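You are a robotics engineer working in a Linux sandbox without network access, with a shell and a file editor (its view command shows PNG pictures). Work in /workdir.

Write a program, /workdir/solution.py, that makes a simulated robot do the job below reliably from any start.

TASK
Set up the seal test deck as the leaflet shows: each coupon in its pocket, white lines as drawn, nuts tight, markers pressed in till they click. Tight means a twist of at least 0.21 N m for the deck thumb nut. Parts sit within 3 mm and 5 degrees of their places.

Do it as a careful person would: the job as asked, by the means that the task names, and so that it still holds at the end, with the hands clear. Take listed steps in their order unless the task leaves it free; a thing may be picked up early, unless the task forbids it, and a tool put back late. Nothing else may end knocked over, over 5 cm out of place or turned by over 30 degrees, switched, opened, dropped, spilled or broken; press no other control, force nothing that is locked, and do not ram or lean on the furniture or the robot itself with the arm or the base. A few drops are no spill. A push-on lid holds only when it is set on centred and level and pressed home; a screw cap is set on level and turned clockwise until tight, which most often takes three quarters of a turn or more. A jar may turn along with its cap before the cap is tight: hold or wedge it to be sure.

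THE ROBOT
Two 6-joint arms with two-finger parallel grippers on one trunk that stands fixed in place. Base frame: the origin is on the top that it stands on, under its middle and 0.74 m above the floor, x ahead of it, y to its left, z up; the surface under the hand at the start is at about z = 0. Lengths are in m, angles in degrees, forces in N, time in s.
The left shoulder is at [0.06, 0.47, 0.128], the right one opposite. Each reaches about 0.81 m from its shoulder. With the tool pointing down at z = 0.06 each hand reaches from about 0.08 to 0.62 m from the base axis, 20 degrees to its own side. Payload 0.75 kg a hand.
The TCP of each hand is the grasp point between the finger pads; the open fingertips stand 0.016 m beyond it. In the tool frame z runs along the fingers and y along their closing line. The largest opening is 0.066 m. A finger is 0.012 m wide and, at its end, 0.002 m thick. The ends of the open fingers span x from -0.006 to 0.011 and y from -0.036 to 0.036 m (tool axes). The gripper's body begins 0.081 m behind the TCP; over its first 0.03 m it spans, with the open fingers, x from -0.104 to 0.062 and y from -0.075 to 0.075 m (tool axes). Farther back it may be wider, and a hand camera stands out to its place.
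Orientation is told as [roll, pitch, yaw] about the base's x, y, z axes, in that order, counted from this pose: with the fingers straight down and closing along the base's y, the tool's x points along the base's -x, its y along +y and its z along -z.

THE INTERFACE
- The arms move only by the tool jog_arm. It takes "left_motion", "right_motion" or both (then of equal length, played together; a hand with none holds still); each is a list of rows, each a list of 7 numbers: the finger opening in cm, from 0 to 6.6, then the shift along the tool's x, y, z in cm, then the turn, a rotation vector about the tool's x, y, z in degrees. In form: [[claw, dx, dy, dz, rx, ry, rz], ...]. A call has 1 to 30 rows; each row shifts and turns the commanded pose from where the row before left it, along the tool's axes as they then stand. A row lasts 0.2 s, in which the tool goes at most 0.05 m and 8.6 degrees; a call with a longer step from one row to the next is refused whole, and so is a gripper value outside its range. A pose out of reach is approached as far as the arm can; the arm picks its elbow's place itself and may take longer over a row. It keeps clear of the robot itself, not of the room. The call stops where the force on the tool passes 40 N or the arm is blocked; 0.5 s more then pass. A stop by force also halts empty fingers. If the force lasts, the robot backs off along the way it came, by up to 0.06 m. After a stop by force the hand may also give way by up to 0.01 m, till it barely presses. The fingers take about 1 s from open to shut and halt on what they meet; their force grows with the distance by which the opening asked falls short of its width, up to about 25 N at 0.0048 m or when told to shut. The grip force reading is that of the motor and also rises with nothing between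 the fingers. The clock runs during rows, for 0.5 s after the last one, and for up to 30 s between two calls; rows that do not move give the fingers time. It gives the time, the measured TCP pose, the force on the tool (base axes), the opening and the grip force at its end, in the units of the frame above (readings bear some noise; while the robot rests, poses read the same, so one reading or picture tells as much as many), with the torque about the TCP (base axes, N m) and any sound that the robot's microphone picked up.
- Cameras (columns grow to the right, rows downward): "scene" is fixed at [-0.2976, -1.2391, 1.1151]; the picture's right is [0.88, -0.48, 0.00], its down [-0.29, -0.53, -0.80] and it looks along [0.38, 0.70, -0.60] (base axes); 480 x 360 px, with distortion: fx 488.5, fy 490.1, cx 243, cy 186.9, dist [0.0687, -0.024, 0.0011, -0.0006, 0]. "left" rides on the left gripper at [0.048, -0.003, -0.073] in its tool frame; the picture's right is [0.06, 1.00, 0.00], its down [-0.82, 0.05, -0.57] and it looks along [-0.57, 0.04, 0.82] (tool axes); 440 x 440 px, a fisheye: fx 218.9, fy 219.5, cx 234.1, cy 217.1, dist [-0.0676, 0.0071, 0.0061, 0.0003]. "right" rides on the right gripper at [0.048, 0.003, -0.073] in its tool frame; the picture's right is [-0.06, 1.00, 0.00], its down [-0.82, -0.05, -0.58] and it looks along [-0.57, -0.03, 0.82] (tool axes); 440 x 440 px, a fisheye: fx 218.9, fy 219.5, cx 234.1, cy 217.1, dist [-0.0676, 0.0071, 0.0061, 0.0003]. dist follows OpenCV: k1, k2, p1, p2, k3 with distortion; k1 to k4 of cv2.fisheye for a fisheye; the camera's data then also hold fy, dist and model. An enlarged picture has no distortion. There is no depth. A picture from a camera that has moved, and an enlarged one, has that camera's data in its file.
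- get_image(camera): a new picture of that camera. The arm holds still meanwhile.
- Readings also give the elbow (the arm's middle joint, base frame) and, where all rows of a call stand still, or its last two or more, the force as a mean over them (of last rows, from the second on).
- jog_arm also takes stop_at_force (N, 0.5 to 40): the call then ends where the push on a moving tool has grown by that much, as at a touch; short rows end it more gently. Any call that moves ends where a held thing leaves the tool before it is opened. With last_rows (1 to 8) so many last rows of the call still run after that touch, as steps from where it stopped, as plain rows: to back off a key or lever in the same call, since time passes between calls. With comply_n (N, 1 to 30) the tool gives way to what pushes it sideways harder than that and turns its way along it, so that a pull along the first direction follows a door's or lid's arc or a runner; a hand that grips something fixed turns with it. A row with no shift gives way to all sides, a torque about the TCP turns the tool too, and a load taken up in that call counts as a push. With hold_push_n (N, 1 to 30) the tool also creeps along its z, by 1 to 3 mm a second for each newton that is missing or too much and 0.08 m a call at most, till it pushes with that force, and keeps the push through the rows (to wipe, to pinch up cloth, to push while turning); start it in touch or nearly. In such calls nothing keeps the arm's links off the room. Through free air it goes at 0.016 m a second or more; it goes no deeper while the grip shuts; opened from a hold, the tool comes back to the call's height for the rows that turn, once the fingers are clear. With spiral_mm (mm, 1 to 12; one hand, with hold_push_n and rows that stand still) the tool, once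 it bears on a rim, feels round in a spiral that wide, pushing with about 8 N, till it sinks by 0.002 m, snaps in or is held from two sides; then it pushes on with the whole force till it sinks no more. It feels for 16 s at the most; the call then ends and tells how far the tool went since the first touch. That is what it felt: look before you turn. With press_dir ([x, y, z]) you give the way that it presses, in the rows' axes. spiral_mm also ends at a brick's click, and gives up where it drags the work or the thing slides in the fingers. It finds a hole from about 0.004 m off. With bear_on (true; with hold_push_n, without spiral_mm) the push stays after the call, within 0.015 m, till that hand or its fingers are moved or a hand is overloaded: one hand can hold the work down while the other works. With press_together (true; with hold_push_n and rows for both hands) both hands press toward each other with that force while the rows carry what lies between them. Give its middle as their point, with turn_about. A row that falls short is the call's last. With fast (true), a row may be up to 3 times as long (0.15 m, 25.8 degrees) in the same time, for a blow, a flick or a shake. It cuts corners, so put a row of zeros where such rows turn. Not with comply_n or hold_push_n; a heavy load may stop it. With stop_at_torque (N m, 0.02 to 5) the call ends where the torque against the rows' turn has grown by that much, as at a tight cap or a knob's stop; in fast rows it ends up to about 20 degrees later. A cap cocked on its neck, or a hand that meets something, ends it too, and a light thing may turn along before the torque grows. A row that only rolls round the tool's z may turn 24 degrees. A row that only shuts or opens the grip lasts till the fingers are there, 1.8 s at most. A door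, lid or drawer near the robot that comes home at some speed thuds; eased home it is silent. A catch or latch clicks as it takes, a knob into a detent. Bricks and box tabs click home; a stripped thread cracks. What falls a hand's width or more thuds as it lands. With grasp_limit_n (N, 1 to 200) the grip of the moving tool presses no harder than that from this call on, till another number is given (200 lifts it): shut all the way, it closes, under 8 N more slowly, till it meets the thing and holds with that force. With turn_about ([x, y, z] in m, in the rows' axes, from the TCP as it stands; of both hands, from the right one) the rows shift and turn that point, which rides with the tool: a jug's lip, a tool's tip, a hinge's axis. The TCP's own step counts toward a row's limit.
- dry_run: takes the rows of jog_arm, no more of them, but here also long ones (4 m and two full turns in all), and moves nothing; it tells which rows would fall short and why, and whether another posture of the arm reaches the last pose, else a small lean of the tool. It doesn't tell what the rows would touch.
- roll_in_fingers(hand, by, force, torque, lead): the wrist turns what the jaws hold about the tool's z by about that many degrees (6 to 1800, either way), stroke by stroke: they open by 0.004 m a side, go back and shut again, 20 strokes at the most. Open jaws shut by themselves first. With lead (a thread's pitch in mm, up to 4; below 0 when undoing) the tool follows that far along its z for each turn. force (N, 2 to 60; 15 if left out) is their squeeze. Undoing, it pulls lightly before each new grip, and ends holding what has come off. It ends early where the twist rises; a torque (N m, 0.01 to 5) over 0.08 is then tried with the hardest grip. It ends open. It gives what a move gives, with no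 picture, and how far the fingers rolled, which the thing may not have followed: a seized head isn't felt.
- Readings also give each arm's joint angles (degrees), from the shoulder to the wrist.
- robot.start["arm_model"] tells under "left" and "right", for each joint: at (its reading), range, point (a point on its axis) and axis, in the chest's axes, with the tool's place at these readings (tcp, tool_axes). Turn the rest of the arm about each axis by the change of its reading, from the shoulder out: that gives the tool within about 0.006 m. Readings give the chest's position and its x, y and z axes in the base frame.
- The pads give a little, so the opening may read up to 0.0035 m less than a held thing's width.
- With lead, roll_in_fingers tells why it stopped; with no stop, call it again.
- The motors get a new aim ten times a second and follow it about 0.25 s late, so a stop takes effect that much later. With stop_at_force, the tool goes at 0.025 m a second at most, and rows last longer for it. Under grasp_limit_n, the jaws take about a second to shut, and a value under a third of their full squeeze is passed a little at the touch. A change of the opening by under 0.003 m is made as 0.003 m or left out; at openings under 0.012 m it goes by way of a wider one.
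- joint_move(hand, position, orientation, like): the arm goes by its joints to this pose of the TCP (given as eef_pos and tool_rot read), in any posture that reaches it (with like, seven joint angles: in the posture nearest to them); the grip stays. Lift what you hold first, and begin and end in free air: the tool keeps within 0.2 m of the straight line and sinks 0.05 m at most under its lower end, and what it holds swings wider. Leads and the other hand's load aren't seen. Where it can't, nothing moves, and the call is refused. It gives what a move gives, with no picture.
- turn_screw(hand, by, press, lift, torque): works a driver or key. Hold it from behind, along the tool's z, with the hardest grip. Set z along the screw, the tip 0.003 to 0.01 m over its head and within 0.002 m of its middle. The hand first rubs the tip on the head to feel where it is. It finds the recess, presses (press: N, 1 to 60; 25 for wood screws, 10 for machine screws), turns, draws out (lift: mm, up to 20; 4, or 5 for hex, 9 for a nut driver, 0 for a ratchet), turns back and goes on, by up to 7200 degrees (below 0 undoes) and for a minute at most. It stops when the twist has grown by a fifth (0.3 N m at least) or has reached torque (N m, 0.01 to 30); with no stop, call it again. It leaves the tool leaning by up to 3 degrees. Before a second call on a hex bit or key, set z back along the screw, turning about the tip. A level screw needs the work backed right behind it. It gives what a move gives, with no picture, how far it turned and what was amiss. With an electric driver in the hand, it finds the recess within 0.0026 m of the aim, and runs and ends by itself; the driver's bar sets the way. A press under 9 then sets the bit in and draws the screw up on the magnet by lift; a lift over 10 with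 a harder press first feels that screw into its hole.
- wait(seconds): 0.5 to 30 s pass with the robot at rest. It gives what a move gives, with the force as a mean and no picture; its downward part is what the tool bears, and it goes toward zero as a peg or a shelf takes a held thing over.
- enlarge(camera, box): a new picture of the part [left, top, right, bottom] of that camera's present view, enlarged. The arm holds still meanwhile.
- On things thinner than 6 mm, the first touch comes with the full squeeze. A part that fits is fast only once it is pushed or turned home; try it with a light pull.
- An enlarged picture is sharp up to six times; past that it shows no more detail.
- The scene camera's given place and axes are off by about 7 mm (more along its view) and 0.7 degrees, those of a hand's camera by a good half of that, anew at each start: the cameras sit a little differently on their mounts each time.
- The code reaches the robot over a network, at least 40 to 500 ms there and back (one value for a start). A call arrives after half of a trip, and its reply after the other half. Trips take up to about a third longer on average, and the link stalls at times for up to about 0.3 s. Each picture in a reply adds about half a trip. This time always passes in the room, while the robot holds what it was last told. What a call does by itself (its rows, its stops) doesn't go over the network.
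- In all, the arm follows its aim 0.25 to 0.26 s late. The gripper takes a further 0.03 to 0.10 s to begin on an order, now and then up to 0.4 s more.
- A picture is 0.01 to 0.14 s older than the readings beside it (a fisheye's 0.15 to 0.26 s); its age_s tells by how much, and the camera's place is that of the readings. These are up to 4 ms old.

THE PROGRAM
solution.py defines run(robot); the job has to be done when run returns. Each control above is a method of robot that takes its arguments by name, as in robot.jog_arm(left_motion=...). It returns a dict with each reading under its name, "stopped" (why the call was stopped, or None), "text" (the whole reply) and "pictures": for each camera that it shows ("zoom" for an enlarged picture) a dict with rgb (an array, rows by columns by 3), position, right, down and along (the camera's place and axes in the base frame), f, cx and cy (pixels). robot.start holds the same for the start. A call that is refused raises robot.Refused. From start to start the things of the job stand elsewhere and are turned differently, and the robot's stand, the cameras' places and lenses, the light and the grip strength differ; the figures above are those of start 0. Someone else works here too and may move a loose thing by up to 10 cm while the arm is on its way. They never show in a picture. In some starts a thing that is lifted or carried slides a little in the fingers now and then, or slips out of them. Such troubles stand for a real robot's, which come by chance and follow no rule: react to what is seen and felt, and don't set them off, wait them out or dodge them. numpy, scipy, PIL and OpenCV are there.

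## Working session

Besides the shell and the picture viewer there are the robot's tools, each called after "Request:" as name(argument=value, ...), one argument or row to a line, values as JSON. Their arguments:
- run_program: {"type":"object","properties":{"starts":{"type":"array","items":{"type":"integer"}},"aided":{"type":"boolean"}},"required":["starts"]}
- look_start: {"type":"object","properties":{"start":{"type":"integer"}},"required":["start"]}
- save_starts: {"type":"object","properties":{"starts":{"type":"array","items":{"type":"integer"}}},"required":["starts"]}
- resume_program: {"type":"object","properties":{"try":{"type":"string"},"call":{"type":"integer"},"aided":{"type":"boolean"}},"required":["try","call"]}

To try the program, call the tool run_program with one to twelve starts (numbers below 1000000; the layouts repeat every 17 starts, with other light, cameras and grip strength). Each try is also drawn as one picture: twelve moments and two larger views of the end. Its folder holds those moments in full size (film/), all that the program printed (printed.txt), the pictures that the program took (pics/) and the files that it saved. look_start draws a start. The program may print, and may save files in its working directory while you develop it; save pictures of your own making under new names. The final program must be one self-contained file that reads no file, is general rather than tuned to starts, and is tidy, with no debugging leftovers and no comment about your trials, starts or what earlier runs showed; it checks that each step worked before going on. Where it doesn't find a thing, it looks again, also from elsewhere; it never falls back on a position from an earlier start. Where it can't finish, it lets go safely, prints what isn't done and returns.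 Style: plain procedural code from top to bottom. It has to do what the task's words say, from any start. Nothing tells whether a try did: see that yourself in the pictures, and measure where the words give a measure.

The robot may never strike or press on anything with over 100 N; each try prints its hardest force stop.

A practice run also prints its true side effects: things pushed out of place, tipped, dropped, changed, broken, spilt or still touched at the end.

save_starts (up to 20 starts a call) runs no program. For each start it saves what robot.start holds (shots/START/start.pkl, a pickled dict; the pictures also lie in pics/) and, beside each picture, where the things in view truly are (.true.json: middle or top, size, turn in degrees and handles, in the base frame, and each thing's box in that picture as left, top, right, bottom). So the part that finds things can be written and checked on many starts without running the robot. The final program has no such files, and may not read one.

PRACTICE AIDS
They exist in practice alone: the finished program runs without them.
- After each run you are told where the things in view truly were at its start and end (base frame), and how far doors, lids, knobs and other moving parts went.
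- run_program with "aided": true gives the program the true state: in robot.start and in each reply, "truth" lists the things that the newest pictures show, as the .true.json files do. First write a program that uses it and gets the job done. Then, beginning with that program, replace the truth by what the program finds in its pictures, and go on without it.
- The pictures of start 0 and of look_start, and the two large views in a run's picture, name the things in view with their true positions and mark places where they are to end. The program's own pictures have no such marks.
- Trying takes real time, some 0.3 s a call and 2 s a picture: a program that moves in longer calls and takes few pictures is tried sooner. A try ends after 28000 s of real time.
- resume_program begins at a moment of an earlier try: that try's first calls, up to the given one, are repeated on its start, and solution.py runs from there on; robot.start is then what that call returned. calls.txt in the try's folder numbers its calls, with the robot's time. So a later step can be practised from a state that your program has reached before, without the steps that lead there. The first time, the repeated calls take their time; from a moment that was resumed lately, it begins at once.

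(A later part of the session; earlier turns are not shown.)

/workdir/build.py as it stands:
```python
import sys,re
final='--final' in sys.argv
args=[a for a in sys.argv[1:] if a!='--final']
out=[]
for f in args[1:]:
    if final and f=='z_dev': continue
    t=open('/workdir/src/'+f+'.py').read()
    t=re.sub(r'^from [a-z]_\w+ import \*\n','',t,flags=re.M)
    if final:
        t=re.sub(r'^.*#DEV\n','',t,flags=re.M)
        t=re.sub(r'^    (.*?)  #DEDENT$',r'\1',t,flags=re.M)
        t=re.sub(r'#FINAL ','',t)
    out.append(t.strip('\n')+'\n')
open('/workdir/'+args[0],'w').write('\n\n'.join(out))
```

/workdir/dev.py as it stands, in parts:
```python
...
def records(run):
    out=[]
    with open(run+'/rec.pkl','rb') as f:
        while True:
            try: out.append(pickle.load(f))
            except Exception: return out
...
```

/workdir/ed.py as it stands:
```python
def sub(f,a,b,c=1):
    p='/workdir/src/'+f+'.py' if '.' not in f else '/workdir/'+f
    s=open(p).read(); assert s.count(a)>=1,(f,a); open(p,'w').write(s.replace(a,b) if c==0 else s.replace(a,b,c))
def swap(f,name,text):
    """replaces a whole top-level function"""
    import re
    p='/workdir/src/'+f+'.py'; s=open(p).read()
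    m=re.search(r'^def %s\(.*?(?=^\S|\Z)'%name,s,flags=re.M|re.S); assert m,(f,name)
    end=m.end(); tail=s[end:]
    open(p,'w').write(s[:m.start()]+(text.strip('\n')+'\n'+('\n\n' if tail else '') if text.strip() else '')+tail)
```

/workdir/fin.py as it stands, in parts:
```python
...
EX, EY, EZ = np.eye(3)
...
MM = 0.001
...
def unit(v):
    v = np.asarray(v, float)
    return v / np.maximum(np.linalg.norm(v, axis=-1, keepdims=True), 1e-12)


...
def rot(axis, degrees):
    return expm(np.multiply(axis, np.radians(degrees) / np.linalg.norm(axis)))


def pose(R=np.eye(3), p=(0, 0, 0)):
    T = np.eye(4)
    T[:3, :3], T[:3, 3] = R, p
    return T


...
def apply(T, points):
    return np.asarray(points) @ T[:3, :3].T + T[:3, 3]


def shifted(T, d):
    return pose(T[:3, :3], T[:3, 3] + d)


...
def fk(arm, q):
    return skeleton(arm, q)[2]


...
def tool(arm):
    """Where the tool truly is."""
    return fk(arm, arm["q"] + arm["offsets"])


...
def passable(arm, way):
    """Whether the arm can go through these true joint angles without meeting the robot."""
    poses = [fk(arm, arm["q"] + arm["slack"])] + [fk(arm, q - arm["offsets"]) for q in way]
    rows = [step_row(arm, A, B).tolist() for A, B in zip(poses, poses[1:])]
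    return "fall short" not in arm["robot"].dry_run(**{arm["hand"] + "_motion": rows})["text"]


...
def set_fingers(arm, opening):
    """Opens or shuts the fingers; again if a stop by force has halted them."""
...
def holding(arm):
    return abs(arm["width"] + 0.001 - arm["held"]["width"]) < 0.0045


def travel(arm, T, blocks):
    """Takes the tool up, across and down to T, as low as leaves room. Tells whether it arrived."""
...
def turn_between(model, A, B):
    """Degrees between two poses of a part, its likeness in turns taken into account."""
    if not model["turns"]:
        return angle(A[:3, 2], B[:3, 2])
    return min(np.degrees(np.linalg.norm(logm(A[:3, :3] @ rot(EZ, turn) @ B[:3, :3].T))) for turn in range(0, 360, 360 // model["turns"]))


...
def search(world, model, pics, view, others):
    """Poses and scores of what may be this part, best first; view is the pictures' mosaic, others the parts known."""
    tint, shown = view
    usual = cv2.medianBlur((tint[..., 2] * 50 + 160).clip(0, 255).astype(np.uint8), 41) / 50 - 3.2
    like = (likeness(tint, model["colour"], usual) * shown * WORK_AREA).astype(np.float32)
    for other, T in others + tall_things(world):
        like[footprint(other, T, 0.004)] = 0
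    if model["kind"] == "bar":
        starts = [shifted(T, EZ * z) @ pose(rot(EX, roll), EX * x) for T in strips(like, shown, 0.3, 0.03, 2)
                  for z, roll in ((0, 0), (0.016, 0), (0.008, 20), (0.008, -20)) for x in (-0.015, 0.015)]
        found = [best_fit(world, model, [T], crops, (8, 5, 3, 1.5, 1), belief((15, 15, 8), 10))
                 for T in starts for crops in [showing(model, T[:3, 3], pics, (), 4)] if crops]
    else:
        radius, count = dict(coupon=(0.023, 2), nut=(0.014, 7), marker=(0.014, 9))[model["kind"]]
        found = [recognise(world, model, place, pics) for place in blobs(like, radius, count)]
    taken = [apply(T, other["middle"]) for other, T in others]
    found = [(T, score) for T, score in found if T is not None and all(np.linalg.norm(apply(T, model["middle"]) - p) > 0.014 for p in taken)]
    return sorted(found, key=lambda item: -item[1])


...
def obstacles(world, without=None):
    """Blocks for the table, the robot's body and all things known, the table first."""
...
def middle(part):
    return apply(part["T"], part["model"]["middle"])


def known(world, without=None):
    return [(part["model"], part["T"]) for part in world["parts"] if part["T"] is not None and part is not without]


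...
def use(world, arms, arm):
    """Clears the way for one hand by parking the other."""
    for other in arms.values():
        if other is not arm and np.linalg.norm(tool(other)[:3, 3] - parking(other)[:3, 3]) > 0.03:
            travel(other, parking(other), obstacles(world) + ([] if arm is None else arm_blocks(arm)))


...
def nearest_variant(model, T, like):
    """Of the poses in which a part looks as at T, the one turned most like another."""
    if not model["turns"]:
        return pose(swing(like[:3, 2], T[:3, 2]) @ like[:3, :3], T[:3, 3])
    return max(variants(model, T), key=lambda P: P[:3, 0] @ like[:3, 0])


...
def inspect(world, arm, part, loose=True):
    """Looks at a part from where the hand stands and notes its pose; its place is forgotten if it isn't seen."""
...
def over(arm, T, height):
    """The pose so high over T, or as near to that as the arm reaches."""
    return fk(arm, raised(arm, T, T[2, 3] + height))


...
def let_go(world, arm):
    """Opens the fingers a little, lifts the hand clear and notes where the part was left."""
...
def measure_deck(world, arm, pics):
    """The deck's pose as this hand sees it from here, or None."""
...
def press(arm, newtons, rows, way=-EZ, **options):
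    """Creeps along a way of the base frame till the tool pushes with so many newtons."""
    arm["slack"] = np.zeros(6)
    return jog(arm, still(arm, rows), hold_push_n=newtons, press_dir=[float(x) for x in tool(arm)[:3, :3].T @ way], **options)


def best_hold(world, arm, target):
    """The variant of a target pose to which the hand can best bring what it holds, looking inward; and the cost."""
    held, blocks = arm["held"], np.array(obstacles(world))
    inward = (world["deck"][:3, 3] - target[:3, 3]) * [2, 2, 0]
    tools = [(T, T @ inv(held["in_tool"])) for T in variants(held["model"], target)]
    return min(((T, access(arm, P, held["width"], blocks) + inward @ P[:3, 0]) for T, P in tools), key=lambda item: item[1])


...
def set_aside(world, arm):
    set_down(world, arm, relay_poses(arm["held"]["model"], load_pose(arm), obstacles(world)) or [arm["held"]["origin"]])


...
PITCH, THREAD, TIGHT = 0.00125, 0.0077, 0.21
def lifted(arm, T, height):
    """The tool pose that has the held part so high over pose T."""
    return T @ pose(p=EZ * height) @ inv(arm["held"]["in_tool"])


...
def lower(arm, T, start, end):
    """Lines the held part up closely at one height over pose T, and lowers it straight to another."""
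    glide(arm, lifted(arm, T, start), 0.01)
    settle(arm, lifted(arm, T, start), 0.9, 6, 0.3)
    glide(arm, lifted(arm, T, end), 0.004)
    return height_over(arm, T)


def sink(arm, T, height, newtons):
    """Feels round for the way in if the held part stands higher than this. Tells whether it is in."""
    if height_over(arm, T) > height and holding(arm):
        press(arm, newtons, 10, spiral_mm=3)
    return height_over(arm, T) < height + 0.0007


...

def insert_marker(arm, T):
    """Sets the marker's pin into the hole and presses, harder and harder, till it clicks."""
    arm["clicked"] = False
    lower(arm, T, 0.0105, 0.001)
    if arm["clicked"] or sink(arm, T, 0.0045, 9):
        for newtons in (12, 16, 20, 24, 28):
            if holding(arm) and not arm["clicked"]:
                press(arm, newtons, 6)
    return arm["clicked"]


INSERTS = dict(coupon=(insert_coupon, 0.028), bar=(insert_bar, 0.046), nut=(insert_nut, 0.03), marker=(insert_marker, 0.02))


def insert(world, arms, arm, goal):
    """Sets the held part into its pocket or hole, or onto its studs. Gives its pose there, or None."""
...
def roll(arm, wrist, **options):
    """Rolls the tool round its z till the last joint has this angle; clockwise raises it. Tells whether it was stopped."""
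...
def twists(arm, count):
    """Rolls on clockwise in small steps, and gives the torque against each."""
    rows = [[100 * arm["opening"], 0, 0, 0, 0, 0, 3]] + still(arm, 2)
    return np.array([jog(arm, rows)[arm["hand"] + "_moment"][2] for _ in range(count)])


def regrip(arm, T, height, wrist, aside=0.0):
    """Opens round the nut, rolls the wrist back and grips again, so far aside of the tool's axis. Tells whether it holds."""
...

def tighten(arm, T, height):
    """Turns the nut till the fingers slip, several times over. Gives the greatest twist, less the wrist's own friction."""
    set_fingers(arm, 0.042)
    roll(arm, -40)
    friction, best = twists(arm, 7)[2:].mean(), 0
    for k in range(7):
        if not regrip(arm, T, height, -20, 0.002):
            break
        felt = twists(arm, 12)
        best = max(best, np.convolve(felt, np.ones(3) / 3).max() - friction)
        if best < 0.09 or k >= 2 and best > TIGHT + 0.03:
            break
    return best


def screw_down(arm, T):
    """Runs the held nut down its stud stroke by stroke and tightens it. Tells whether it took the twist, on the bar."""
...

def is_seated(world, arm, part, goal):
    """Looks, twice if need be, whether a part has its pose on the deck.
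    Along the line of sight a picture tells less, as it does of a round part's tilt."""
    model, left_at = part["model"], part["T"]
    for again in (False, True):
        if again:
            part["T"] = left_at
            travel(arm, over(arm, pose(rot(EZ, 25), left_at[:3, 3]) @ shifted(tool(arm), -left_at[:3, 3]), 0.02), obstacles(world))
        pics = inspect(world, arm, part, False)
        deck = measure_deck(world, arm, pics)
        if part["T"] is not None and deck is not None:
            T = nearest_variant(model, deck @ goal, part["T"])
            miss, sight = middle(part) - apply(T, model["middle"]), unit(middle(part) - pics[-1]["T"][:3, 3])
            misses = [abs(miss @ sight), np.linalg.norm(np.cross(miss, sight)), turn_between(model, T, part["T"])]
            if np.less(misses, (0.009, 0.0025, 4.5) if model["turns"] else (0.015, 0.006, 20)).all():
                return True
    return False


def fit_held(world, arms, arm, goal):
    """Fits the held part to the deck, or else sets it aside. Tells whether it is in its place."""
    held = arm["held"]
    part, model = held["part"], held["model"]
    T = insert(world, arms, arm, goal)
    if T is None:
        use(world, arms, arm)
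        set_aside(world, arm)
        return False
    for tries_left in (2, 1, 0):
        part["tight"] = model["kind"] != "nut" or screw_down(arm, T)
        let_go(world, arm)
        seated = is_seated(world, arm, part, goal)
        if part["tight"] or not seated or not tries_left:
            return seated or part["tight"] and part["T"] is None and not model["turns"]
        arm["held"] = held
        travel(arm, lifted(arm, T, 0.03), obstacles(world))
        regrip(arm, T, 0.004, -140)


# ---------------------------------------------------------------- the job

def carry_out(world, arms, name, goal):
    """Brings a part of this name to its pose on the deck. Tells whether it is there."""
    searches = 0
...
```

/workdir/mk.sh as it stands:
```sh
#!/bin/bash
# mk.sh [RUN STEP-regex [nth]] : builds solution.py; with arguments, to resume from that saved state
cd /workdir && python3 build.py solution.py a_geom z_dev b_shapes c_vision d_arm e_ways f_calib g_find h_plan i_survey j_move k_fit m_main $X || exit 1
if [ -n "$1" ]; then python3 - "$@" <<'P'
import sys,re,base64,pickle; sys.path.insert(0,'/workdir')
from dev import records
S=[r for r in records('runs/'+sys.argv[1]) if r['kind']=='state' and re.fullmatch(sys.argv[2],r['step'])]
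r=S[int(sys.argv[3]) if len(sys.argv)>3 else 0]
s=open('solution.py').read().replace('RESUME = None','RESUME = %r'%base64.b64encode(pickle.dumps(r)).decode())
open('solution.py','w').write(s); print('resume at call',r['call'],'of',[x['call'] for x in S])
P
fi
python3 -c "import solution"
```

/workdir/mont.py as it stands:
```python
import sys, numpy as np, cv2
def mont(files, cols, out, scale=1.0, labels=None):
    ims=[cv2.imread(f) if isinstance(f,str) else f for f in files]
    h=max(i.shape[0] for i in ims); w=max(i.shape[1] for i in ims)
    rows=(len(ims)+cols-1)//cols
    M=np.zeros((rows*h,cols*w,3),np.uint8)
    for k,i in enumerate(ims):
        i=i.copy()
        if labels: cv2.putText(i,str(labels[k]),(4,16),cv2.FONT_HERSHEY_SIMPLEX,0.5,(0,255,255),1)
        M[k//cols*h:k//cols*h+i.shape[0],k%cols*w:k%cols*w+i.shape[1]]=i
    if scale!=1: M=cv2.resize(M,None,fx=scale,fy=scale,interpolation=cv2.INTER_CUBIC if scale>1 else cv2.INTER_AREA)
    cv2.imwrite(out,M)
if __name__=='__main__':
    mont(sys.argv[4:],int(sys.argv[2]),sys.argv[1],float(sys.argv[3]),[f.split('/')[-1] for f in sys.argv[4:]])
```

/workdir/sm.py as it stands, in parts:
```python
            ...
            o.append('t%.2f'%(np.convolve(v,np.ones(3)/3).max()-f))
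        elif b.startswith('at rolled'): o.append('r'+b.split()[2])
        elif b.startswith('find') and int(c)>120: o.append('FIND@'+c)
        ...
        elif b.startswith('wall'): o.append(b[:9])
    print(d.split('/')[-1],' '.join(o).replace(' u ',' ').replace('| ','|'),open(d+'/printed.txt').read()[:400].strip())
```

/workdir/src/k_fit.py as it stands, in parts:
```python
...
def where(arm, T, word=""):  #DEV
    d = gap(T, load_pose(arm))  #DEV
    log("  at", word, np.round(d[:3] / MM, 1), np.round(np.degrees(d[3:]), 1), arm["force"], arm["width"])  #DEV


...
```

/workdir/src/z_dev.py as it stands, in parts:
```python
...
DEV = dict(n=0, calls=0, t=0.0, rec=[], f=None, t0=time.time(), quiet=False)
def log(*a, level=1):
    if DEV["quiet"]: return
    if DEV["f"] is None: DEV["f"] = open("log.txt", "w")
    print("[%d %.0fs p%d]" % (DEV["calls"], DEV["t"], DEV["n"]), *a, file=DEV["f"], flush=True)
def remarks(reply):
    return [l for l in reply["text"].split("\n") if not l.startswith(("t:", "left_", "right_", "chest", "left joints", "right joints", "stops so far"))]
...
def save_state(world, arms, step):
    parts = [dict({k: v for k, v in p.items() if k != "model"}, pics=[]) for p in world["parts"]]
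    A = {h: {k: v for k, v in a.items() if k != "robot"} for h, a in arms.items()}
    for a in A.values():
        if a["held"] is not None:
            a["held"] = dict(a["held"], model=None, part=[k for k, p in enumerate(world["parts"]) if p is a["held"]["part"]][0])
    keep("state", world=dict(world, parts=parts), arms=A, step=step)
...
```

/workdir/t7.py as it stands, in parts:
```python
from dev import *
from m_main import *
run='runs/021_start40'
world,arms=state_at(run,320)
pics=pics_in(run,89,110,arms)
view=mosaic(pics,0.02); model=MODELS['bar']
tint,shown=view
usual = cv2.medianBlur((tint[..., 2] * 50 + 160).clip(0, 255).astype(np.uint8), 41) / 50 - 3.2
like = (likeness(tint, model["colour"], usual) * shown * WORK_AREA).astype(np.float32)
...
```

View /workdir/v/a.png

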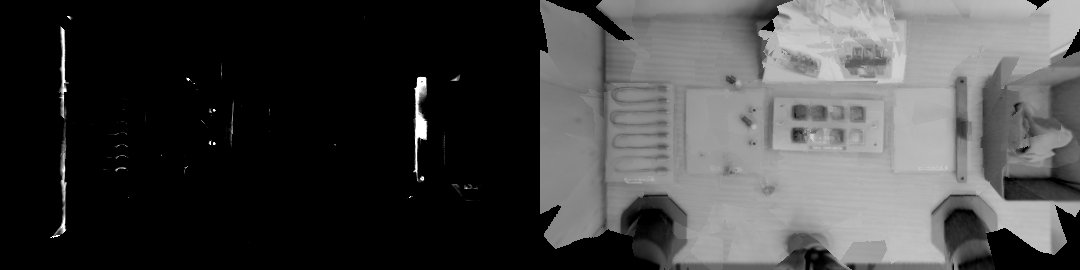

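```bash
cd /workdir && python3 - <<'P'
from ed import *
sub('g_find','for x in (-0.015, 0.015)]','for x in (-0.06, -0.03, 0, 0.03, 0.06)]')
sub('d_arm','''    poses = [fk(arm, arm["q"] + arm["slack"])] + [fk(arm, q - arm["offsets"]) for q in way]
''','''    way = [q for a, b in zip(way, way[1:]) for q in np.linspace(a, b, 2 + int(np.abs(b - a).max() / 50))[:-1]] + way[-1:]
    poses = [fk(arm, arm["q"] + arm["slack"])] + [fk(arm, q - arm["offsets"]) for q in way]
''')
swap('k_fit','insert_marker','''def insert_marker(arm, T):
    """Sets the marker's pin into the hole and presses, harder and harder, till it clicks.
    The soft arm pushes outward as it bears down, so it is sent a little inward."""
    arm["clicked"] = False
    lower(arm, T, 0.0105, 0.001)
    if arm["clicked"] or sink(arm, T, 0.0045, 9):
        way = unit(0.3 * unit((arm["shoulder"] - T[:3, 3]) * [1, 1, 0]) - EZ)
        for newtons in (12, 16, 20, 24, 28):
            if holding(arm) and not arm["clicked"]:
                press(arm, newtons, 6, way)
                where(arm, T, "press %d" % newtons)  #DEV
    return arm["clicked"]
''')
swap('k_fit','tighten','''def tighten(arm, T, height):
    """Turns the nut till the fingers slip, several times over, as it gives a little more each time.
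    Gives the greatest twist, less the wrist's own friction."""
    set_fingers(arm, 0.042)
    roll(arm, -40)
    friction, best = twists(arm, 7)[2:].mean(), 0
    for done in range(1, 9):
        if not regrip(arm, T, height, -20, 0.002):
            break
        felt = twists(arm, 12)
        log("twist", round(friction, 3), felt.tolist(), arm["width"])  #DEV
        best = max(best, np.convolve(felt, np.ones(3) / 3).max() - friction)
        if best < 0.09 or not holding(arm) or done >= 4 and best > 1.4 * TIGHT:
            break
    return best
''')
swap('k_fit','is_seated','''def seat_of(world, arm, part, goal):
    """Looks, twice if need be, whether a part has its pose on the deck. Gives that pose if so, else None.
    Along the line of sight a picture tells less, as it does of a round part's tilt."""
    model, left_at = part["model"], part["T"]
    for again in (False, True):
        if again:
            part["T"] = left_at
            travel(arm, over(arm, pose(rot(EZ, 25), left_at[:3, 3]) @ shifted(tool(arm), -left_at[:3, 3]), 0.02), obstacles(world))
        pics = inspect(world, arm, part, False)
        deck = measure_deck(world, arm, pics)
        if part["T"] is not None and deck is not None:
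            T = nearest_variant(model, deck @ goal, part["T"])
            miss, sight = middle(part) - apply(T, model["middle"]), unit(middle(part) - pics[-1]["T"][:3, 3])
            misses = [abs(miss @ sight), np.linalg.norm(np.cross(miss, sight)), turn_between(model, T, part["T"])]
            log("seated?", part["name"], np.round(miss / MM, 1), "along %.1f across %.1f turn %.1f" % (miss @ sight / MM, misses[1] / MM, misses[2]))  #DEV
            if np.less(misses, (0.009, 0.0025, 5) if model["turns"] else (0.015, 0.006, 20)).all():
                return T
''')
swap('k_fit','fit_held','''def fit_held(world, arms, arm, goal):
    """Fits the held part to the deck, or else sets it aside. Tells whether it is in its place:
    a marker shows that by its click, a nut by taking the twist, and other parts in pictures."""
    held = arm["held"]
    part, kind = held["part"], held["model"]["kind"]
    T = insert(world, arms, arm, goal)
    if T is None:
        use(world, arms, arm)
        set_aside(world, arm)
        return False
    save_state(world, arms, part["name"] + " in")  #DEV
    for tries_left in (2, 1, 0):
        part["tight"] = kind != "nut" or screw_down(arm, T)
        let_go(world, arm)
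        if kind in ("nut", "marker") and part["tight"]:
            return True
        T = seat_of(world, arm, part, goal)
        if T is None or part["tight"] or not tries_left:
            return T is not None
        arm["held"] = held
        T = best_hold(world, arm, T)[0]
        travel(arm, lifted(arm, T, 0.03), obstacles(world))
        regrip(arm, T, 0.003, -140)
''')
P
./mk.sh; cat >> t7.py <<'P'
t0=time.time(); print([(np.round(T[:3,3]*1000),round(s,2)) for T,s in search(world,model,pics,view,known(world))[:3]],time.time()-t0)
P
python3 t7.py
```

```text
[(array([ 424., -450.,    0.]), np.float64(0.0)), (array([574., 618.,   0.]), np.float64(0.0))]
[(array([ 369., -456.,   14.]), np.float64(0.88)), (array([ 369., -456.,   15.]), np.float64(0.88)), (array([ 369., -456.,   15.]), np.float64(0.86))] 3.6083695888519287
```

```bash
cd /workdir && python3 - <<'P'
from ed import *
sub('k_fit','''        T = seat_of(world, arm, part, goal)
        if T is None or part["tight"] or not tries_left:
            return T is not None
        arm["held"] = held
        T = best_hold(world, arm, T)[0]
''','''        seat = seat_of(world, arm, part, goal)
        if seat is None or part["tight"] or not tries_left:
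            return seat is not None
        arm["held"], T = held, nearest_variant(held["model"], seat, T)
''')
P
./mk.sh
```

```text
(no output)
```

Request:
run_program(
  starts=[42,43,44,45,46,47],
)

```text
start 42: the program ran to its end; ended at 1557 s after 867 calls; force stops 0; side effects: none; picture: runs/023_start42/film.png
truly, at the start (base frame, m): deck plate middle [0.41, -0.016, 0.021], turned -89.0 degrees; ramp coupon middle [0.632, 0.285, 0.02], turned 133.0 degrees; dome coupon middle [0.362, -0.34, 0.026], turned -87.0 degrees; barrel coupon middle [0.36, 0.289, 0.027], turned -90.0 degrees; step coupon middle [0.437, -0.257, 0.027], turned -132.0 degrees; groove coupon middle [0.194, -0.27, 0.022], turned -29.0 degrees; flat coupon middle [0.327, 0.366, 0.023], turned -62.0 degrees; ridge coupon middle [0.454, -0.331, 0.027], turned -16.0 degrees; cone coupon middle [0.438, 0.36, 0.027], turned 153.0 degrees; clamp bar middle [0.355, -0.415, 0.043], turned 3.0 degrees; deck thumb nut middle [0.164, 0.365, 0.014], turned 70.0 degrees; tracking marker middle [0.562, 0.405, 0.011], turned -9.0 degrees; deck thumb nut middle [0.203, 0.202, 0.014], turned -55.0 degrees; tracking marker middle [0.25, 0.366, 0.016], turned 179.0 degrees; deck leaflet middle [0.614, 0.002, 0.133], turned -90.0 degrees; coupon board middle [0.37, 0.299, 0.011], turned -90.0 degrees
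truly, at the end (base frame, m): deck plate middle [0.41, -0.016, 0.021], turned -89.0 degrees; ramp coupon middle [0.443, 0.072, 0.032], turned -89.0 degrees; dome coupon middle [0.444, 0.014, 0.03], turned 92.0 degrees; barrel coupon middle [0.445, -0.044, 0.031], turned -89.0 degrees; step coupon middle [0.446, -0.101, 0.031], turned 1.0 degrees; groove coupon middle [0.374, 0.071, 0.03], turned -89.0 degrees; flat coupon middle [0.376, 0.013, 0.027], turned -89.0 degrees; ridge coupon middle [0.377, -0.045, 0.031], turned -179.0 degrees; cone coupon middle [0.378, -0.103, 0.031], turned -89.0 degrees; clamp bar middle [0.41, -0.015, 0.047], turned -89.0 degrees; deck thumb nut middle [0.412, -0.157, 0.043], turned -116.0 degrees; tracking marker middle [0.462, 0.127, 0.042], turned -174.0 degrees; deck thumb nut middle [0.408, 0.126, 0.043], turned 143.0 degrees; tracking marker middle [0.358, -0.158, 0.042], turned 141.0 degrees; yellow hose plug middle [0.306, 0.49, 0.015], turned 176.0 degrees; yellow hose plug middle [0.343, 0.486, 0.015], turned 177.0 degrees

start 43: the program ran to its end; ended at 1273 s after 734 calls; force stops 0; side effects: none; picture: runs/023_start43/film.png
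truly, at the start (base frame, m): deck plate middle [0.388, -0.012, 0.021], turned -89.0 degrees; ramp coupon middle [0.438, 0.405, 0.028], turned -137.0 degrees; dome coupon middle [0.376, -0.324, 0.026], turned -90.0 degrees; barrel coupon middle [0.338, 0.283, 0.027], turned -91.0 degrees; step coupon middle [0.422, -0.222, 0.027], turned 105.0 degrees; groove coupon middle [0.301, -0.226, 0.026], turned -55.0 degrees; flat coupon middle [0.34, 0.363, 0.023], turned -91.0 degrees; ridge coupon middle [0.08, -0.177, 0.019], turned -144.0 degrees; cone coupon middle [0.433, 0.227, 0.027], turned 103.0 degrees; clamp bar middle [0.367, -0.399, 0.043], turned 0.0 degrees; deck thumb nut middle [0.232, 0.284, 0.022], turned -56.0 degrees; tracking marker middle [0.273, 0.389, 0.016], turned -142.0 degrees; deck thumb nut middle [0.204, 0.4, 0.012], turned -85.0 degrees; tracking marker middle [0.487, 0.284, 0.013], turned -46.0 degrees; coupon board middle [0.348, 0.293, 0.011], turned -91.0 degrees; deck leaflet middle [0.618, -0.025, 0.133], turned -90.0 degrees
truly, at the end (base frame, m): deck plate middle [0.388, -0.012, 0.021], turned -90.0 degrees; ramp coupon middle [0.422, 0.075, 0.032], turned -90.0 degrees; dome coupon middle [0.422, 0.017, 0.03], turned 90.0 degrees; barrel coupon middle [0.423, -0.04, 0.031], turned -90.0 degrees; step coupon middle [0.423, -0.099, 0.031], turned 0.0 degrees; groove coupon middle [0.354, 0.075, 0.03], turned -90.0 degrees; flat coupon middle [0.354, 0.016, 0.027], turned -180.0 degrees; ridge coupon middle [0.355, -0.041, 0.031], turned -180.0 degrees; cone coupon middle [0.355, -0.1, 0.031], turned -180.0 degrees; clamp bar middle [0.387, -0.011, 0.047], turned -90.0 degrees; deck thumb nut middle [0.387, 0.13, 0.043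], turned -132.0 degrees; tracking marker middle [0.335, -0.155, 0.042], turned 138.0 degrees; deck thumb nut middle [0.389, -0.154, 0.043], turned -30.0 degrees; tracking marker middle [0.441, 0.13, 0.042], turned 104.0 degrees; red hose plug middle [0.316, 0.492, 0.015], turned 0.0 degrees; yellow hose plug middle [0.282, 0.492, 0.015], turned -178.0 degrees

start 44: the program ran to its end; ended at 1829 s after 899 calls; force stops 0; side effects: none; picture: runs/023_start44/film.png
truly, at the start (base frame, m): deck plate middle [0.39, 0.088, 0.021], turned -90.0 degrees; ramp coupon middle [0.243, 0.366, 0.028], turned 177.0 degrees; dome coupon middle [0.38, -0.234, 0.026], turned -90.0 degrees; barrel coupon middle [0.36, 0.389, 0.027], turned -90.0 degrees; step coupon middle [0.373, -0.148, 0.027], turned -45.0 degrees; groove coupon middle [0.207, -0.203, 0.018], turned -32.0 degrees; flat coupon middle [0.26, 0.256, 0.019], turned -9.0 degrees; ridge coupon middle [0.457, -0.14, 0.027], turned -115.0 degrees; cone coupon middle [0.479, 0.385, 0.027], turned -11.0 degrees; clamp bar middle [0.266, -0.36, 0.031], turned -180.0 degrees; deck thumb nut middle [0.402, 0.534, 0.014], turned -177.0 degrees; tracking marker middle [0.358, 0.464, 0.016], turned -131.0 degrees; deck thumb nut middle [0.587, 0.457, 0.014], turned 154.0 degrees; tracking marker middle [0.208, 0.266, 0.008], turned 91.0 degrees; coupon board middle [0.37, 0.399, 0.011], turned -90.0 degrees; clamp board middle [0.37, -0.224, 0.008], turned -90.0 degrees
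truly, at the end (base frame, m): deck plate middle [0.39, 0.088, 0.021], turned -90.0 degrees; ramp coupon middle [0.425, 0.175, 0.032], turned -90.0 degrees; dome coupon middle [0.424, 0.117, 0.03], turned 0.0 degrees; barrel coupon middle [0.424, 0.058, 0.031], turned 90.0 degrees; step coupon middle [0.424, 0.001, 0.031], turned 0.0 degrees; groove coupon middle [0.357, 0.175, 0.03], turned -90.0 degrees; flat coupon middle [0.357, 0.117, 0.027], turned -90.0 degrees; ridge coupon middle [0.356, 0.059, 0.031], turned 0.0 degrees; cone coupon middle [0.357, 0.001, 0.031], turned 180.0 degrees; clamp bar middle [0.39, 0.087, 0.047], turned 90.0 degrees; deck thumb nut middle [0.39, -0.054, 0.043], turned -159.0 degrees; tracking marker middle [0.445, 0.23, 0.042], turned 80.0 degrees; deck thumb nut middle [0.391, 0.23, 0.043], turned -175.0 degrees; tracking marker middle [0.336, -0.054, 0.042], turned -79.0 degrees; teal t-shirt middle [0.353, -0.487, 0.036], its own corners (two of the hem, then the upper outer ends) [[0.357, -0.567, 0.005], [0.349, -0.494, 0.005], [0.451, -0.438, 0.005], [0.276, -0.542, 0.005]], the middle of its top edge [0.376, -0.403, 0.009], 20% lying open; soft goods tote middle [0.362, -0.49, 0.045], turned -90.0 degrees

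start 45: the program ran to its end; ended at 1572 s after 710 calls; force stops 0; side effects: none; picture: runs/023_start45/film.png
truly, at the start (base frame, m): deck plate middle [0.376, -0.013, 0.021], turned -89.0 degrees; ramp coupon middle [0.499, 0.395, 0.028], turned -83.0 degrees; dome coupon middle [0.38, -0.334, 0.026], turned -90.0 degrees; barrel coupon middle [0.36, 0.289, 0.027], turned -90.0 degrees; step coupon middle [0.467, -0.327, 0.027], turned 151.0 degrees; groove coupon middle [0.299, -0.228, 0.026], turned -160.0 degrees; flat coupon middle [0.36, 0.369, 0.023], turned -90.0 degrees; ridge coupon middle [0.45, -0.222, 0.027], turned 75.0 degrees; cone coupon middle [0.487, 0.302, 0.027], turned -117.0 degrees; clamp bar middle [0.37, -0.409, 0.043], turned 0.0 degrees; deck thumb nut middle [0.416, 0.325, 0.022], turned -127.0 degrees; tracking marker middle [0.206, 0.425, 0.008], turned -165.0 degrees; deck thumb nut middle [0.376, 0.435, 0.014], turned 63.0 degrees; tracking marker middle [0.282, 0.258, 0.016], turned 51.0 degrees; coupon board middle [0.37, 0.299, 0.011], turned -90.0 degrees; deck leaflet middle [0.612, -0.009, 0.133], turned -92.0 degrees
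truly, at the end (base frame, m): deck plate middle [0.375, -0.013, 0.021], turned -90.0 degrees; ramp coupon middle [0.409, 0.074, 0.032], turned -90.0 degrees; dome coupon middle [0.408, 0.016, 0.03], turned 90.0 degrees; barrel coupon middle [0.409, -0.042, 0.031], turned -90.0 degrees; step coupon middle [0.409, -0.1, 0.031], turned 0.0 degrees; groove coupon middle [0.341, 0.074, 0.03], turned -90.0 degrees; flat coupon middle [0.341, 0.016, 0.027], turned 179.0 degrees; ridge coupon middle [0.34, -0.042, 0.031], turned 0.0 degrees; cone coupon middle [0.341, -0.1, 0.031], turned -90.0 degrees; clamp bar middle [0.374, -0.013, 0.047], turned -90.0 degrees; deck thumb nut middle [0.375, 0.129, 0.043], turned 23.0 degrees; tracking marker middle [0.429, 0.129, 0.042], turned 87.0 degrees; deck thumb nut middle [0.375, -0.155, 0.043], turned 119.0 degrees; tracking marker middle [0.321, -0.155, 0.042], turned 140.0 degrees; teal t-shirt middle [0.353, -0.587, 0.036], its own corners (two of the hem, then the upper outer ends) [[0.357, -0.667, 0.005], [0.349, -0.594, 0.005], [0.451, -0.538, 0.005], [0.276, -0.642, 0.005]], the middle of its top edge [0.376, -0.503, 0.009], 20% lying open; soft goods tote middle [0.362, -0.59, 0.045], turned -90.0 degrees

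start 46: the program ran to its end; ended at 1186 s after 686 calls; force stops 0; side effects: none; picture: runs/023_start46/film.png
truly, at the start (base frame, m): deck plate middle [0.395, -0.006, 0.021], turned -93.0 degrees; ramp coupon middle [0.62, 0.27, 0.02], turned -11.0 degrees; dome coupon middle [0.358, -0.349, 0.026], turned -87.0 degrees; barrel coupon middle [0.36, 0.289, 0.027], turned -90.0 degrees; step coupon middle [0.315, -0.266, 0.027], turned -15.0 degrees; groove coupon middle [0.233, -0.279, 0.026], turned -108.0 degrees; flat coupon middle [0.221, 0.268, 0.02], turned -170.0 degrees; ridge coupon middle [0.413, -0.243, 0.027], turned 145.0 degrees; cone coupon middle [0.385, 0.214, 0.027], turned -6.0 degrees; clamp bar middle [0.352, -0.425, 0.043], turned 3.0 degrees; deck thumb nut middle [0.457, 0.385, 0.022], turned 163.0 degrees; tracking marker middle [0.35, 0.426, 0.013], turned 124.0 degrees; deck thumb nut middle [0.275, 0.128, 0.014], turned -177.0 degrees; tracking marker middle [0.303, 0.253, 0.016], turned 122.0 degrees; clamp board middle [0.348, -0.34, 0.008], turned -87.0 degrees; coupon board middle [0.37, 0.299, 0.011], turned -90.0 degrees
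truly, at the end (base frame, m): deck plate middle [0.391, -0.007, 0.021], turned -94.0 degrees; ramp coupon middle [0.432, 0.077, 0.032], turned -94.0 degrees; dome coupon middle [0.427, 0.019, 0.03], turned 176.0 degrees; barrel coupon middle [0.423, -0.039, 0.031], turned -94.0 degrees; step coupon middle [0.418, -0.096, 0.031], turned -4.0 degrees; groove coupon middle [0.364, 0.082, 0.03], turned 86.0 degrees; flat coupon middle [0.359, 0.025, 0.027], turned 176.0 degrees; ridge coupon middle [0.355, -0.033, 0.031], turned 176.0 degrees; cone coupon middle [0.351, -0.092, 0.031], turned -95.0 degrees; clamp bar middle [0.391, -0.006, 0.047], turned -94.0 degrees; deck thumb nut middle [0.38, -0.149, 0.043], turned 132.0 degrees; tracking marker middle [0.456, 0.13, 0.042], turned 99.0 degrees; deck thumb nut middle [0.402, 0.134, 0.043], turned 108.0 degrees; tracking marker middle [0.326, -0.145, 0.042], turned 136.0 degrees; yellow hose plug middle [0.282, 0.492, 0.015], turned -178.0 degrees; red hose plug middle [0.316, 0.492, 0.015], turned 0.0 degrees

start 47: the program ran to its end; ended at 1553 s after 901 calls; force stops 0; side effects: none; picture: runs/023_start47/film.png
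truly, at the start (base frame, m): deck plate middle [0.381, -0.013, 0.021], turned -92.0 degrees; ramp coupon middle [0.487, 0.309, 0.028], turned -50.0 degrees; dome coupon middle [0.365, -0.354, 0.026], turned -89.0 degrees; barrel coupon middle [0.36, 0.289, 0.027], turned -90.0 degrees; step coupon middle [0.341, -0.28, 0.027], turned -80.0 degrees; groove coupon middle [0.202, -0.342, 0.023], turned -122.0 degrees; flat coupon middle [0.252, 0.232, 0.023], turned 77.0 degrees; ridge coupon middle [0.196, -0.247, 0.023], turned 35.0 degrees; cone coupon middle [0.357, 0.382, 0.027], turned -169.0 degrees; clamp bar middle [0.383, -0.458, 0.038], turned 2.0 degrees; deck thumb nut middle [0.213, 0.127, 0.014], turned -148.0 degrees; tracking marker middle [0.302, 0.344, 0.016], turned -45.0 degrees; deck thumb nut middle [0.225, 0.412, 0.012], turned 145.0 degrees; tracking marker middle [0.195, 0.375, 0.008], turned -158.0 degrees; deck leaflet middle [0.62, 0.016, 0.133], turned -91.0 degrees; coupon board middle [0.37, 0.299, 0.011], turned -90.0 degrees
truly, at the end (base frame, m): deck plate middle [0.379, -0.012, 0.021], turned -92.0 degrees; ramp coupon middle [0.417, 0.073, 0.032], turned -92.0 degrees; dome coupon middle [0.415, 0.016, 0.03], turned 178.0 degrees; barrel coupon middle [0.413, -0.042, 0.031], turned -92.0 degrees; step coupon middle [0.411, -0.1, 0.031], turned -2.0 degrees; groove coupon middle [0.348, 0.075, 0.03], turned 88.0 degrees; flat coupon middle [0.346, 0.018, 0.027], turned -91.0 degrees; ridge coupon middle [0.344, -0.04, 0.031], turned -2.0 degrees; cone coupon middle [0.342, -0.099, 0.031], turned 178.0 degrees; clamp bar middle [0.38, -0.012, 0.047], turned 88.0 degrees; deck thumb nut middle [0.384, 0.129, 0.043], turned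 12.0 degrees; tracking marker middle [0.321, -0.153, 0.042], turned 136.0 degrees; deck thumb nut middle [0.375, -0.154, 0.043], turned 75.0 degrees; tracking marker middle [0.438, 0.127, 0.043], turned -149.0 degrees; yellow hose plug middle [0.282, 0.492, 0.015], turned 180.0 degrees; red hose plug middle [0.316, 0.492, 0.015], turned 177.0 degrees
```

```bash
cd /workdir && sed -i "s/elif b.startswith('at rolled'): o.append('r'+b.split()\[2\])/elif b.startswith('at rolled'): o.append('r' if 270<float(b.split()[2])<285 else 'r'+b.split()[2])/; s/\.replace(' u ',' ')/.replace(' u ',' ').replace(' r r r r r r r ',' 7r ').replace(' t0.',' t')/" sm.py && python3 sm.py 023
```

```text
023_start42 |ramp:L10 *thud* STOP LEFT STOPPED IN ROW 14 (LEFT HAND):@79 LOST RAMP [0.535 0.269 0.249] 0.0@79 FIND@128 |ramp:L11 (-0.5 0.4 0.7) |dome:R16 spiral@168 (-1.7 0.1 2.0) |barr:L29 spiral@194 (-6.7 1.0 1.5) |step:R4 HOLD0.56/4/0@213 (0.2 0.4 1.1) |flat:L2 spiral@241 (-8.4 0.4 1.7) |groo:R14 |groo:R14 spiral@278 (-4.1 0.6 3.1) |ridg:R2 (0.3 0.5 0.8) |cone:L29 spiral@326 HOLD0.74/2/5@330 spiral@341 (-3.6 3.7 11.4) (-3.7 3.5 11.3) |cone:R11 spiral@372 (-0.4 0.5 0.9) |bar:R11 spiral@408 u spiral@426 (0.2 0.5 0.4) |nut:L2 r97 7r r140 t24 t21 t23 t24 t28 t26 t27 t28 |nut:L>18 |nut:R0 |nut:R16 |nut:R0 r189 7r r33 t29 t29 t28 t31 |mark:L32 spiral@820 p12 *snap* p16 |mark:L>5 |mark:R42 p12 *snap* p16 wall 1361 
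023_start43 |ramp:L1 spiral@95 (0.7 0.4 0.2) |dome:R9 (-1.9 0.5 3.1) |barr:L20 spiral@149 (-0.3 0.4 0.7) |step:R1 spiral@172 (0.6 0.3 1.0) |flat:L0 (0.7 0.3 0.5) |groo:R19 INSP1.14/97@212 |groo:R20 spiral@231 (-5.2 0.7 1.6) |ridg:R50 INSP0.76/12@255 (11.4 2.6 4.4) (0.9 0.6 0.4) |cone:L19 spiral@284 (0.2 0.0 1.2) |bar:R2 u spiral@317 (-1.3 1.2 0.3) |nut:L2 spiral@348 r99 7r r125 t33 t37 t36 t43 |nut:L>3 STOP LEFT NONE ["LEFT HAND OUT OF REACH,@471 |nut:L>20 |nut:R>42 HOLD0.69/5/5@514 |nut:R1 r184 7r r40 t34 t33 t38 t36 |mark:L42 p12 *snap* p16 |mark:L>12 |mark:R37 p12 *snap* p16 wall 1124 
023_start44 |ramp:L1 spiral@87 spiral@98 (-2.6 0.3 1.2) |dome:R>1 |dome:L0 spiral@155 (-0.5 0.8 2.2) |barr:L1 spiral@176 (0.5 0.5 0.3) |step:R20 spiral@203 (1.3 0.1 1.5) |flat:L12 (0.8 0.2 0.8) |groo:R>0 |groo:L0 (0.9 0.6 0.9) |ridg:R20 spiral@308 (-0.1 0.7 0.3) |cone:L0 spiral@340 HOLD0.69/1/5@344 (-0.1 0.6 1.2) |bar:R23 |bar:R30 spiral@409 (0.4 0.3 1.0) |nut:L4 r86 7r r132 t23 t30 t31 t28 |nut:L>8 |nut:R1 spiral@614 r181 7r r57 t24 t22 t22 t26 t26 t24 t25 t25 |mark:L36 spiral@816 spiral@829 p12 *snap* p16 |mark:L36 NO WAY@835 |mark:L30 NO WAY@836 |mark:L36 NO WAY@837 |mark:L30 NO WAY@838 |mark:L36 NO WAY@839 |mark:L30 NO WAY@840 |mark:L36 NO WAY@841 |mark:L44 NO WAY@842 |mark:L>11 |mark:R31 p12 p16 *snap* p20 wall 1594 
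023_start45 |ramp:L1 spiral@96 (0.2 0.4 0.6) |dome:R9 spiral@129 (-2.3 0.6 3.7) |barr:L20 INSP1.12/79@139 |barr:L19 spiral@160 (-0.0 0.5 0.5) |step:R1 (0.5 0.3 1.5) |flat:L2 spiral@216 (0.7 0.4 0.4) |groo:R19 spiral@240 (-1.4 0.5 2.4) |ridg:R1 (0.9 0.6 0.6) |cone:L19 spiral@291 (0.2 0.4 0.7) |bar:R0 (-3.8 1.2 0.3) |nut:L3 spiral@353 r96 7r r135 t31 t34 t37 t33 |nut:L>11 |nut:R0 r187 7r r47 t37 t35 t35 t37 |mark:L33 p12 *snap* p16 |mark:L>8 |mark:R37 p12 *snap* p16 wall 1281 
023_start46 |ramp:L>30 |ramp:L0 (-1.0 0.1 1.6) |dome:R18 spiral@132 (-1.9 0.3 1.5) |barr:L20 spiral@159 (-5.9 0.9 1.2) |step:R0 (-0.4 0.3 1.8) |flat:L10 (0.8 0.6 2.3) |groo:R20 spiral@228 (-2.3 0.1 1.5) |ridg:R0 (-0.4 0.4 0.7) |cone:L20 spiral@277 (-1.9 1.1 1.5) |bar:R10 (4.4 0.9 0.8) |nut:L1 INSP1.12/46@324 |nut:L0 r92 7r r132 t35 t38 t35 t31 |nut:L>8 |nut:R1 r182 7r r47 t33 t32 t36 t45 |mark:L32 DECK MOVED [-3.8 -1.7  0. ] -1.5@630 p12 *snap* p16 |mark:L>12 |mark:R36 p12 *snap* p16 wall 1047 
023_start47 |ramp:L1 spiral@95 (0.5 0.6 0.9) |dome:R9 spiral@123 (-2.9 0.8 0.6) |barr:L19 spiral@155 (-6.4 0.6 1.2) |step:R1 (0.2 0.1 2.2) |flat:L1 HOLD0.53/4/1@207 (0.8 0.3 0.3) |groo:R26 (-3.1 1.1 2.2) |ridg:R9 (0.1 0.5 0.3) |cone:L20 spiral@281 (-2.1 1.3 1.9) |bar:R12 (0.0 0.5 0.4) |nut:L2 r94 7r r147 t37 t37 t37 t34 |nut:L>9 INSP0.94/12@486 |nut:L>20 STOP LEFT STOPPED IN ROW 6 (LEFT HAND): @499 LOST NUT [0.23  0.417 0.177] 0.0@499 FIND@548 |nut:L>38 |nut:R>42 NO WAY@572 |nut:R>42 NO WAY@573 |nut:R>15 |nut:R>43 STOP RIGHT STOPPED IN ROW 6 (RIGHT HAND)@604 LOST NUT [ 0.203 -0.072  0.044] 0.0@604 FIND@654 |nut:R>31 |nut:R0 spiral@696 r173 7r r49 t40 t39 t35 t35 |mark:L35 p12 *snap* p16 *pop* |mark:L>10 |mark:R36 HOLD0.42/2/1@885 spiral@893 p12 *snap* p16 wall 1321 
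```

```bash
cd /workdir && W=230 ./lg 023_start47 828 850 | grep -v "deck 0"; python3 - <<'P'
from dev import *
R=records('runs/023_start47')
c=[x['call'] for x in R if x['kind']=='call' and 'pop' in x['reply']['text']][0]
for x in R:
    if x['kind']=='call' and c-5<=x['call']<=c+1 and x['name']=='jog_arm':
        r=x['reply']; rows=np.array(x['args'].get('left_motion',[[0]*7])); print(x['call'],len(rows),rows[0,0],np.round(rows[:,1:].sum(0),2),x['args'].get('hold_push_n'),r['left_eef_pos'],r['left_tool_rot'],r['left_wrist_force'],r['left_moment'],r['left_gripper_width'],z_dev.remarks(r))
for r,a,b in (('023_start44',835,842),('023_start47',572,573)):
  for x in records('runs/'+r):
    if x['kind']=='call' and x['name']=='dry_run' and a<=x['call']<=b and 'fall short' in x['reply']['text']: print('  ',x['call'],x['reply']['text'][:200].replace('\n',' '))
P
```

```text
[830 1411s p170] hold 0.62 [-2.6 0.1 3.3] [-0.1 2.6 0.1] w 0.0126 [(0.58), (0.58), (0.57), (0.58), (0.57), (0.57), (0.57)]
[832 1415s p170] at over [-0.5 0.3 10.4] [-0.2 -0. -0.3] [ 0.5 -1.4 0.9] 0.0126
[833 1417s p170] at down [ 0.4 -0.3 1.7] [-0.2 0.2 0.1] [-0.5 1.3 4.8] 0.0126
[834 1419s p170] at press 12 [ 0.1 -0.9 1.5] [-1.5 0. 0.4] [-1.6 4.6 13.6] 0.0126
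[835 1420s p170] > jog_arm ['heard: snap']
[835 1420s p170] at press 16 [-0. -1. 0.7] [-2.1 -0.3 0.5] [-0.2 3.4 16.3] 0.0126
[837 1424s p170] > jog_arm ['heard: pop']
[838 1425s p170] === marker left relay 9.4 lean 10 grasp 16
[843 1439s p172] inspect marker 0.79 ([1.3, -1.1, 3.6], 'turned 1.7 tilt 86.5')
832 2 0.0 [ 0.14  0.03  0.05 -0.   -0.26 -0.09] None [0.4534, 0.1423, 0.0762] [-6.7, -58.4, -97.9] [0.5, -1.4, 0.9] [-0.02, 0.0, -0.01] 0.0126 []
833 6 0.0 [ 0.84  0.03  0.82  0.04  0.08 -0.01] None [0.4548, 0.1418, 0.0674] [-7.1, -58.5, -97.1] [-0.5, 1.3, 4.8] [0.1, 0.04, 0.0] 0.0126 []
834 6 0.0 [0. 0. 0. 0. 0. 0.] 12 [0.4548, 0.1423, 0.0671] [-6.2, -59.7, -97.4] [-1.6, 4.6, 13.6] [0.11, 0.12, -0.08] 0.0126 []
835 6 0.0 [0. 0. 0. 0. 0. 0.] 16 [0.4547, 0.1426, 0.0662] [-5.3, -60.2, -98.0] [-0.2, 3.4, 16.3] [0.08, 0.19, -0.11] 0.0126 ['heard: snap']
836 3 3.2 [0. 0. 0. 0. 0. 0.] None [0.4516, 0.1423, 0.0536] [-6.7, -59.3, -96.9] [1.1, -0.4, 5.4] [-0.04, -0.03, 0.0] 0.0317 []
837 6 3.2 [-5.19 -0.49 -3.01  0.36 -0.19  0.67] None [0.444, 0.1456, 0.0919] [-9.5, -58.3, -95.5] [-0.4, 0.1, -2.0] [-0.02, -0.09, 0.02] 0.0317 ['heard: pop']
838 3 6.6000000000000005 [0. 0. 0. 0. 0. 0.] None [0.444, 0.145, 0.0947] [-9.2, -58.5, -96.2] [-0.9, 1.0, -2.0] [-0.03, -0.01, 0.04] 0.0659 []
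   835 left hand would fall short: row 3, 4, 5 (row 3: the arm would meet the robot's body; short by 0.009 m and 7.0 degrees; no clear posture reaches the last pose from here; it does with the tool turned by
   836 left hand would fall short: row 5, 6, 7 (row 5: the arm would meet the robot's body; short by 0.004 m and 8.0 degrees; no clear posture reaches the last pose from here; it does with the tool turned by
   837 left hand would fall short: row 5, 6, 7 (row 5: the arm would meet the robot's body; short by 0.012 m and 25.0 degrees; no clear posture reaches the last pose from here; it does with the tool turned b
   838 left hand would fall short: row 5, 6, 7 (row 5: the arm would meet the robot's body; short by 0.006 m and 15.0 degrees; no clear posture reaches the last pose from here; it does with the tool turned b
   839 left hand would fall short: row 3, 4, 5 (row 3: the arm would meet the robot's body; short by 0.012 m and 9.0 degrees; no clear posture reaches the last pose from here; it does with the tool turned by
   840 left hand would fall short: row 3, 4, 5 (row 3: the arm would meet the robot's body; short by 0.004 m and 3.0 degrees; no clear posture reaches the last pose from here; it does with the tool turned by
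   841 left hand would fall short: row 5, 6, 7 (row 5: the arm would meet the robot's body; short by 0.014 m and 30.0 degrees; no clear posture reaches the last pose from here; it does with the tool turned b
   842 left hand would fall short: row 3, 4, 5 (row 3: the arm would meet the robot's body; short by 0.015 m and 14.0 degrees; no clear posture reaches the last pose from here; it does with the tool turned b
   572 right hand would fall short: row 4, 5, 6 (row 4: the arm would meet the robot's body; short by 0.026 m and 13.0 degrees; no clear posture reaches the last pose from here; it does with the tool turned 
   573 right hand would fall short: row 3, 4, 5 (row 3: the arm would meet the robot's body; short by 0.012 m and 2.0 degrees; no clear posture reaches the last pose from here; it does with the tool turned b
```

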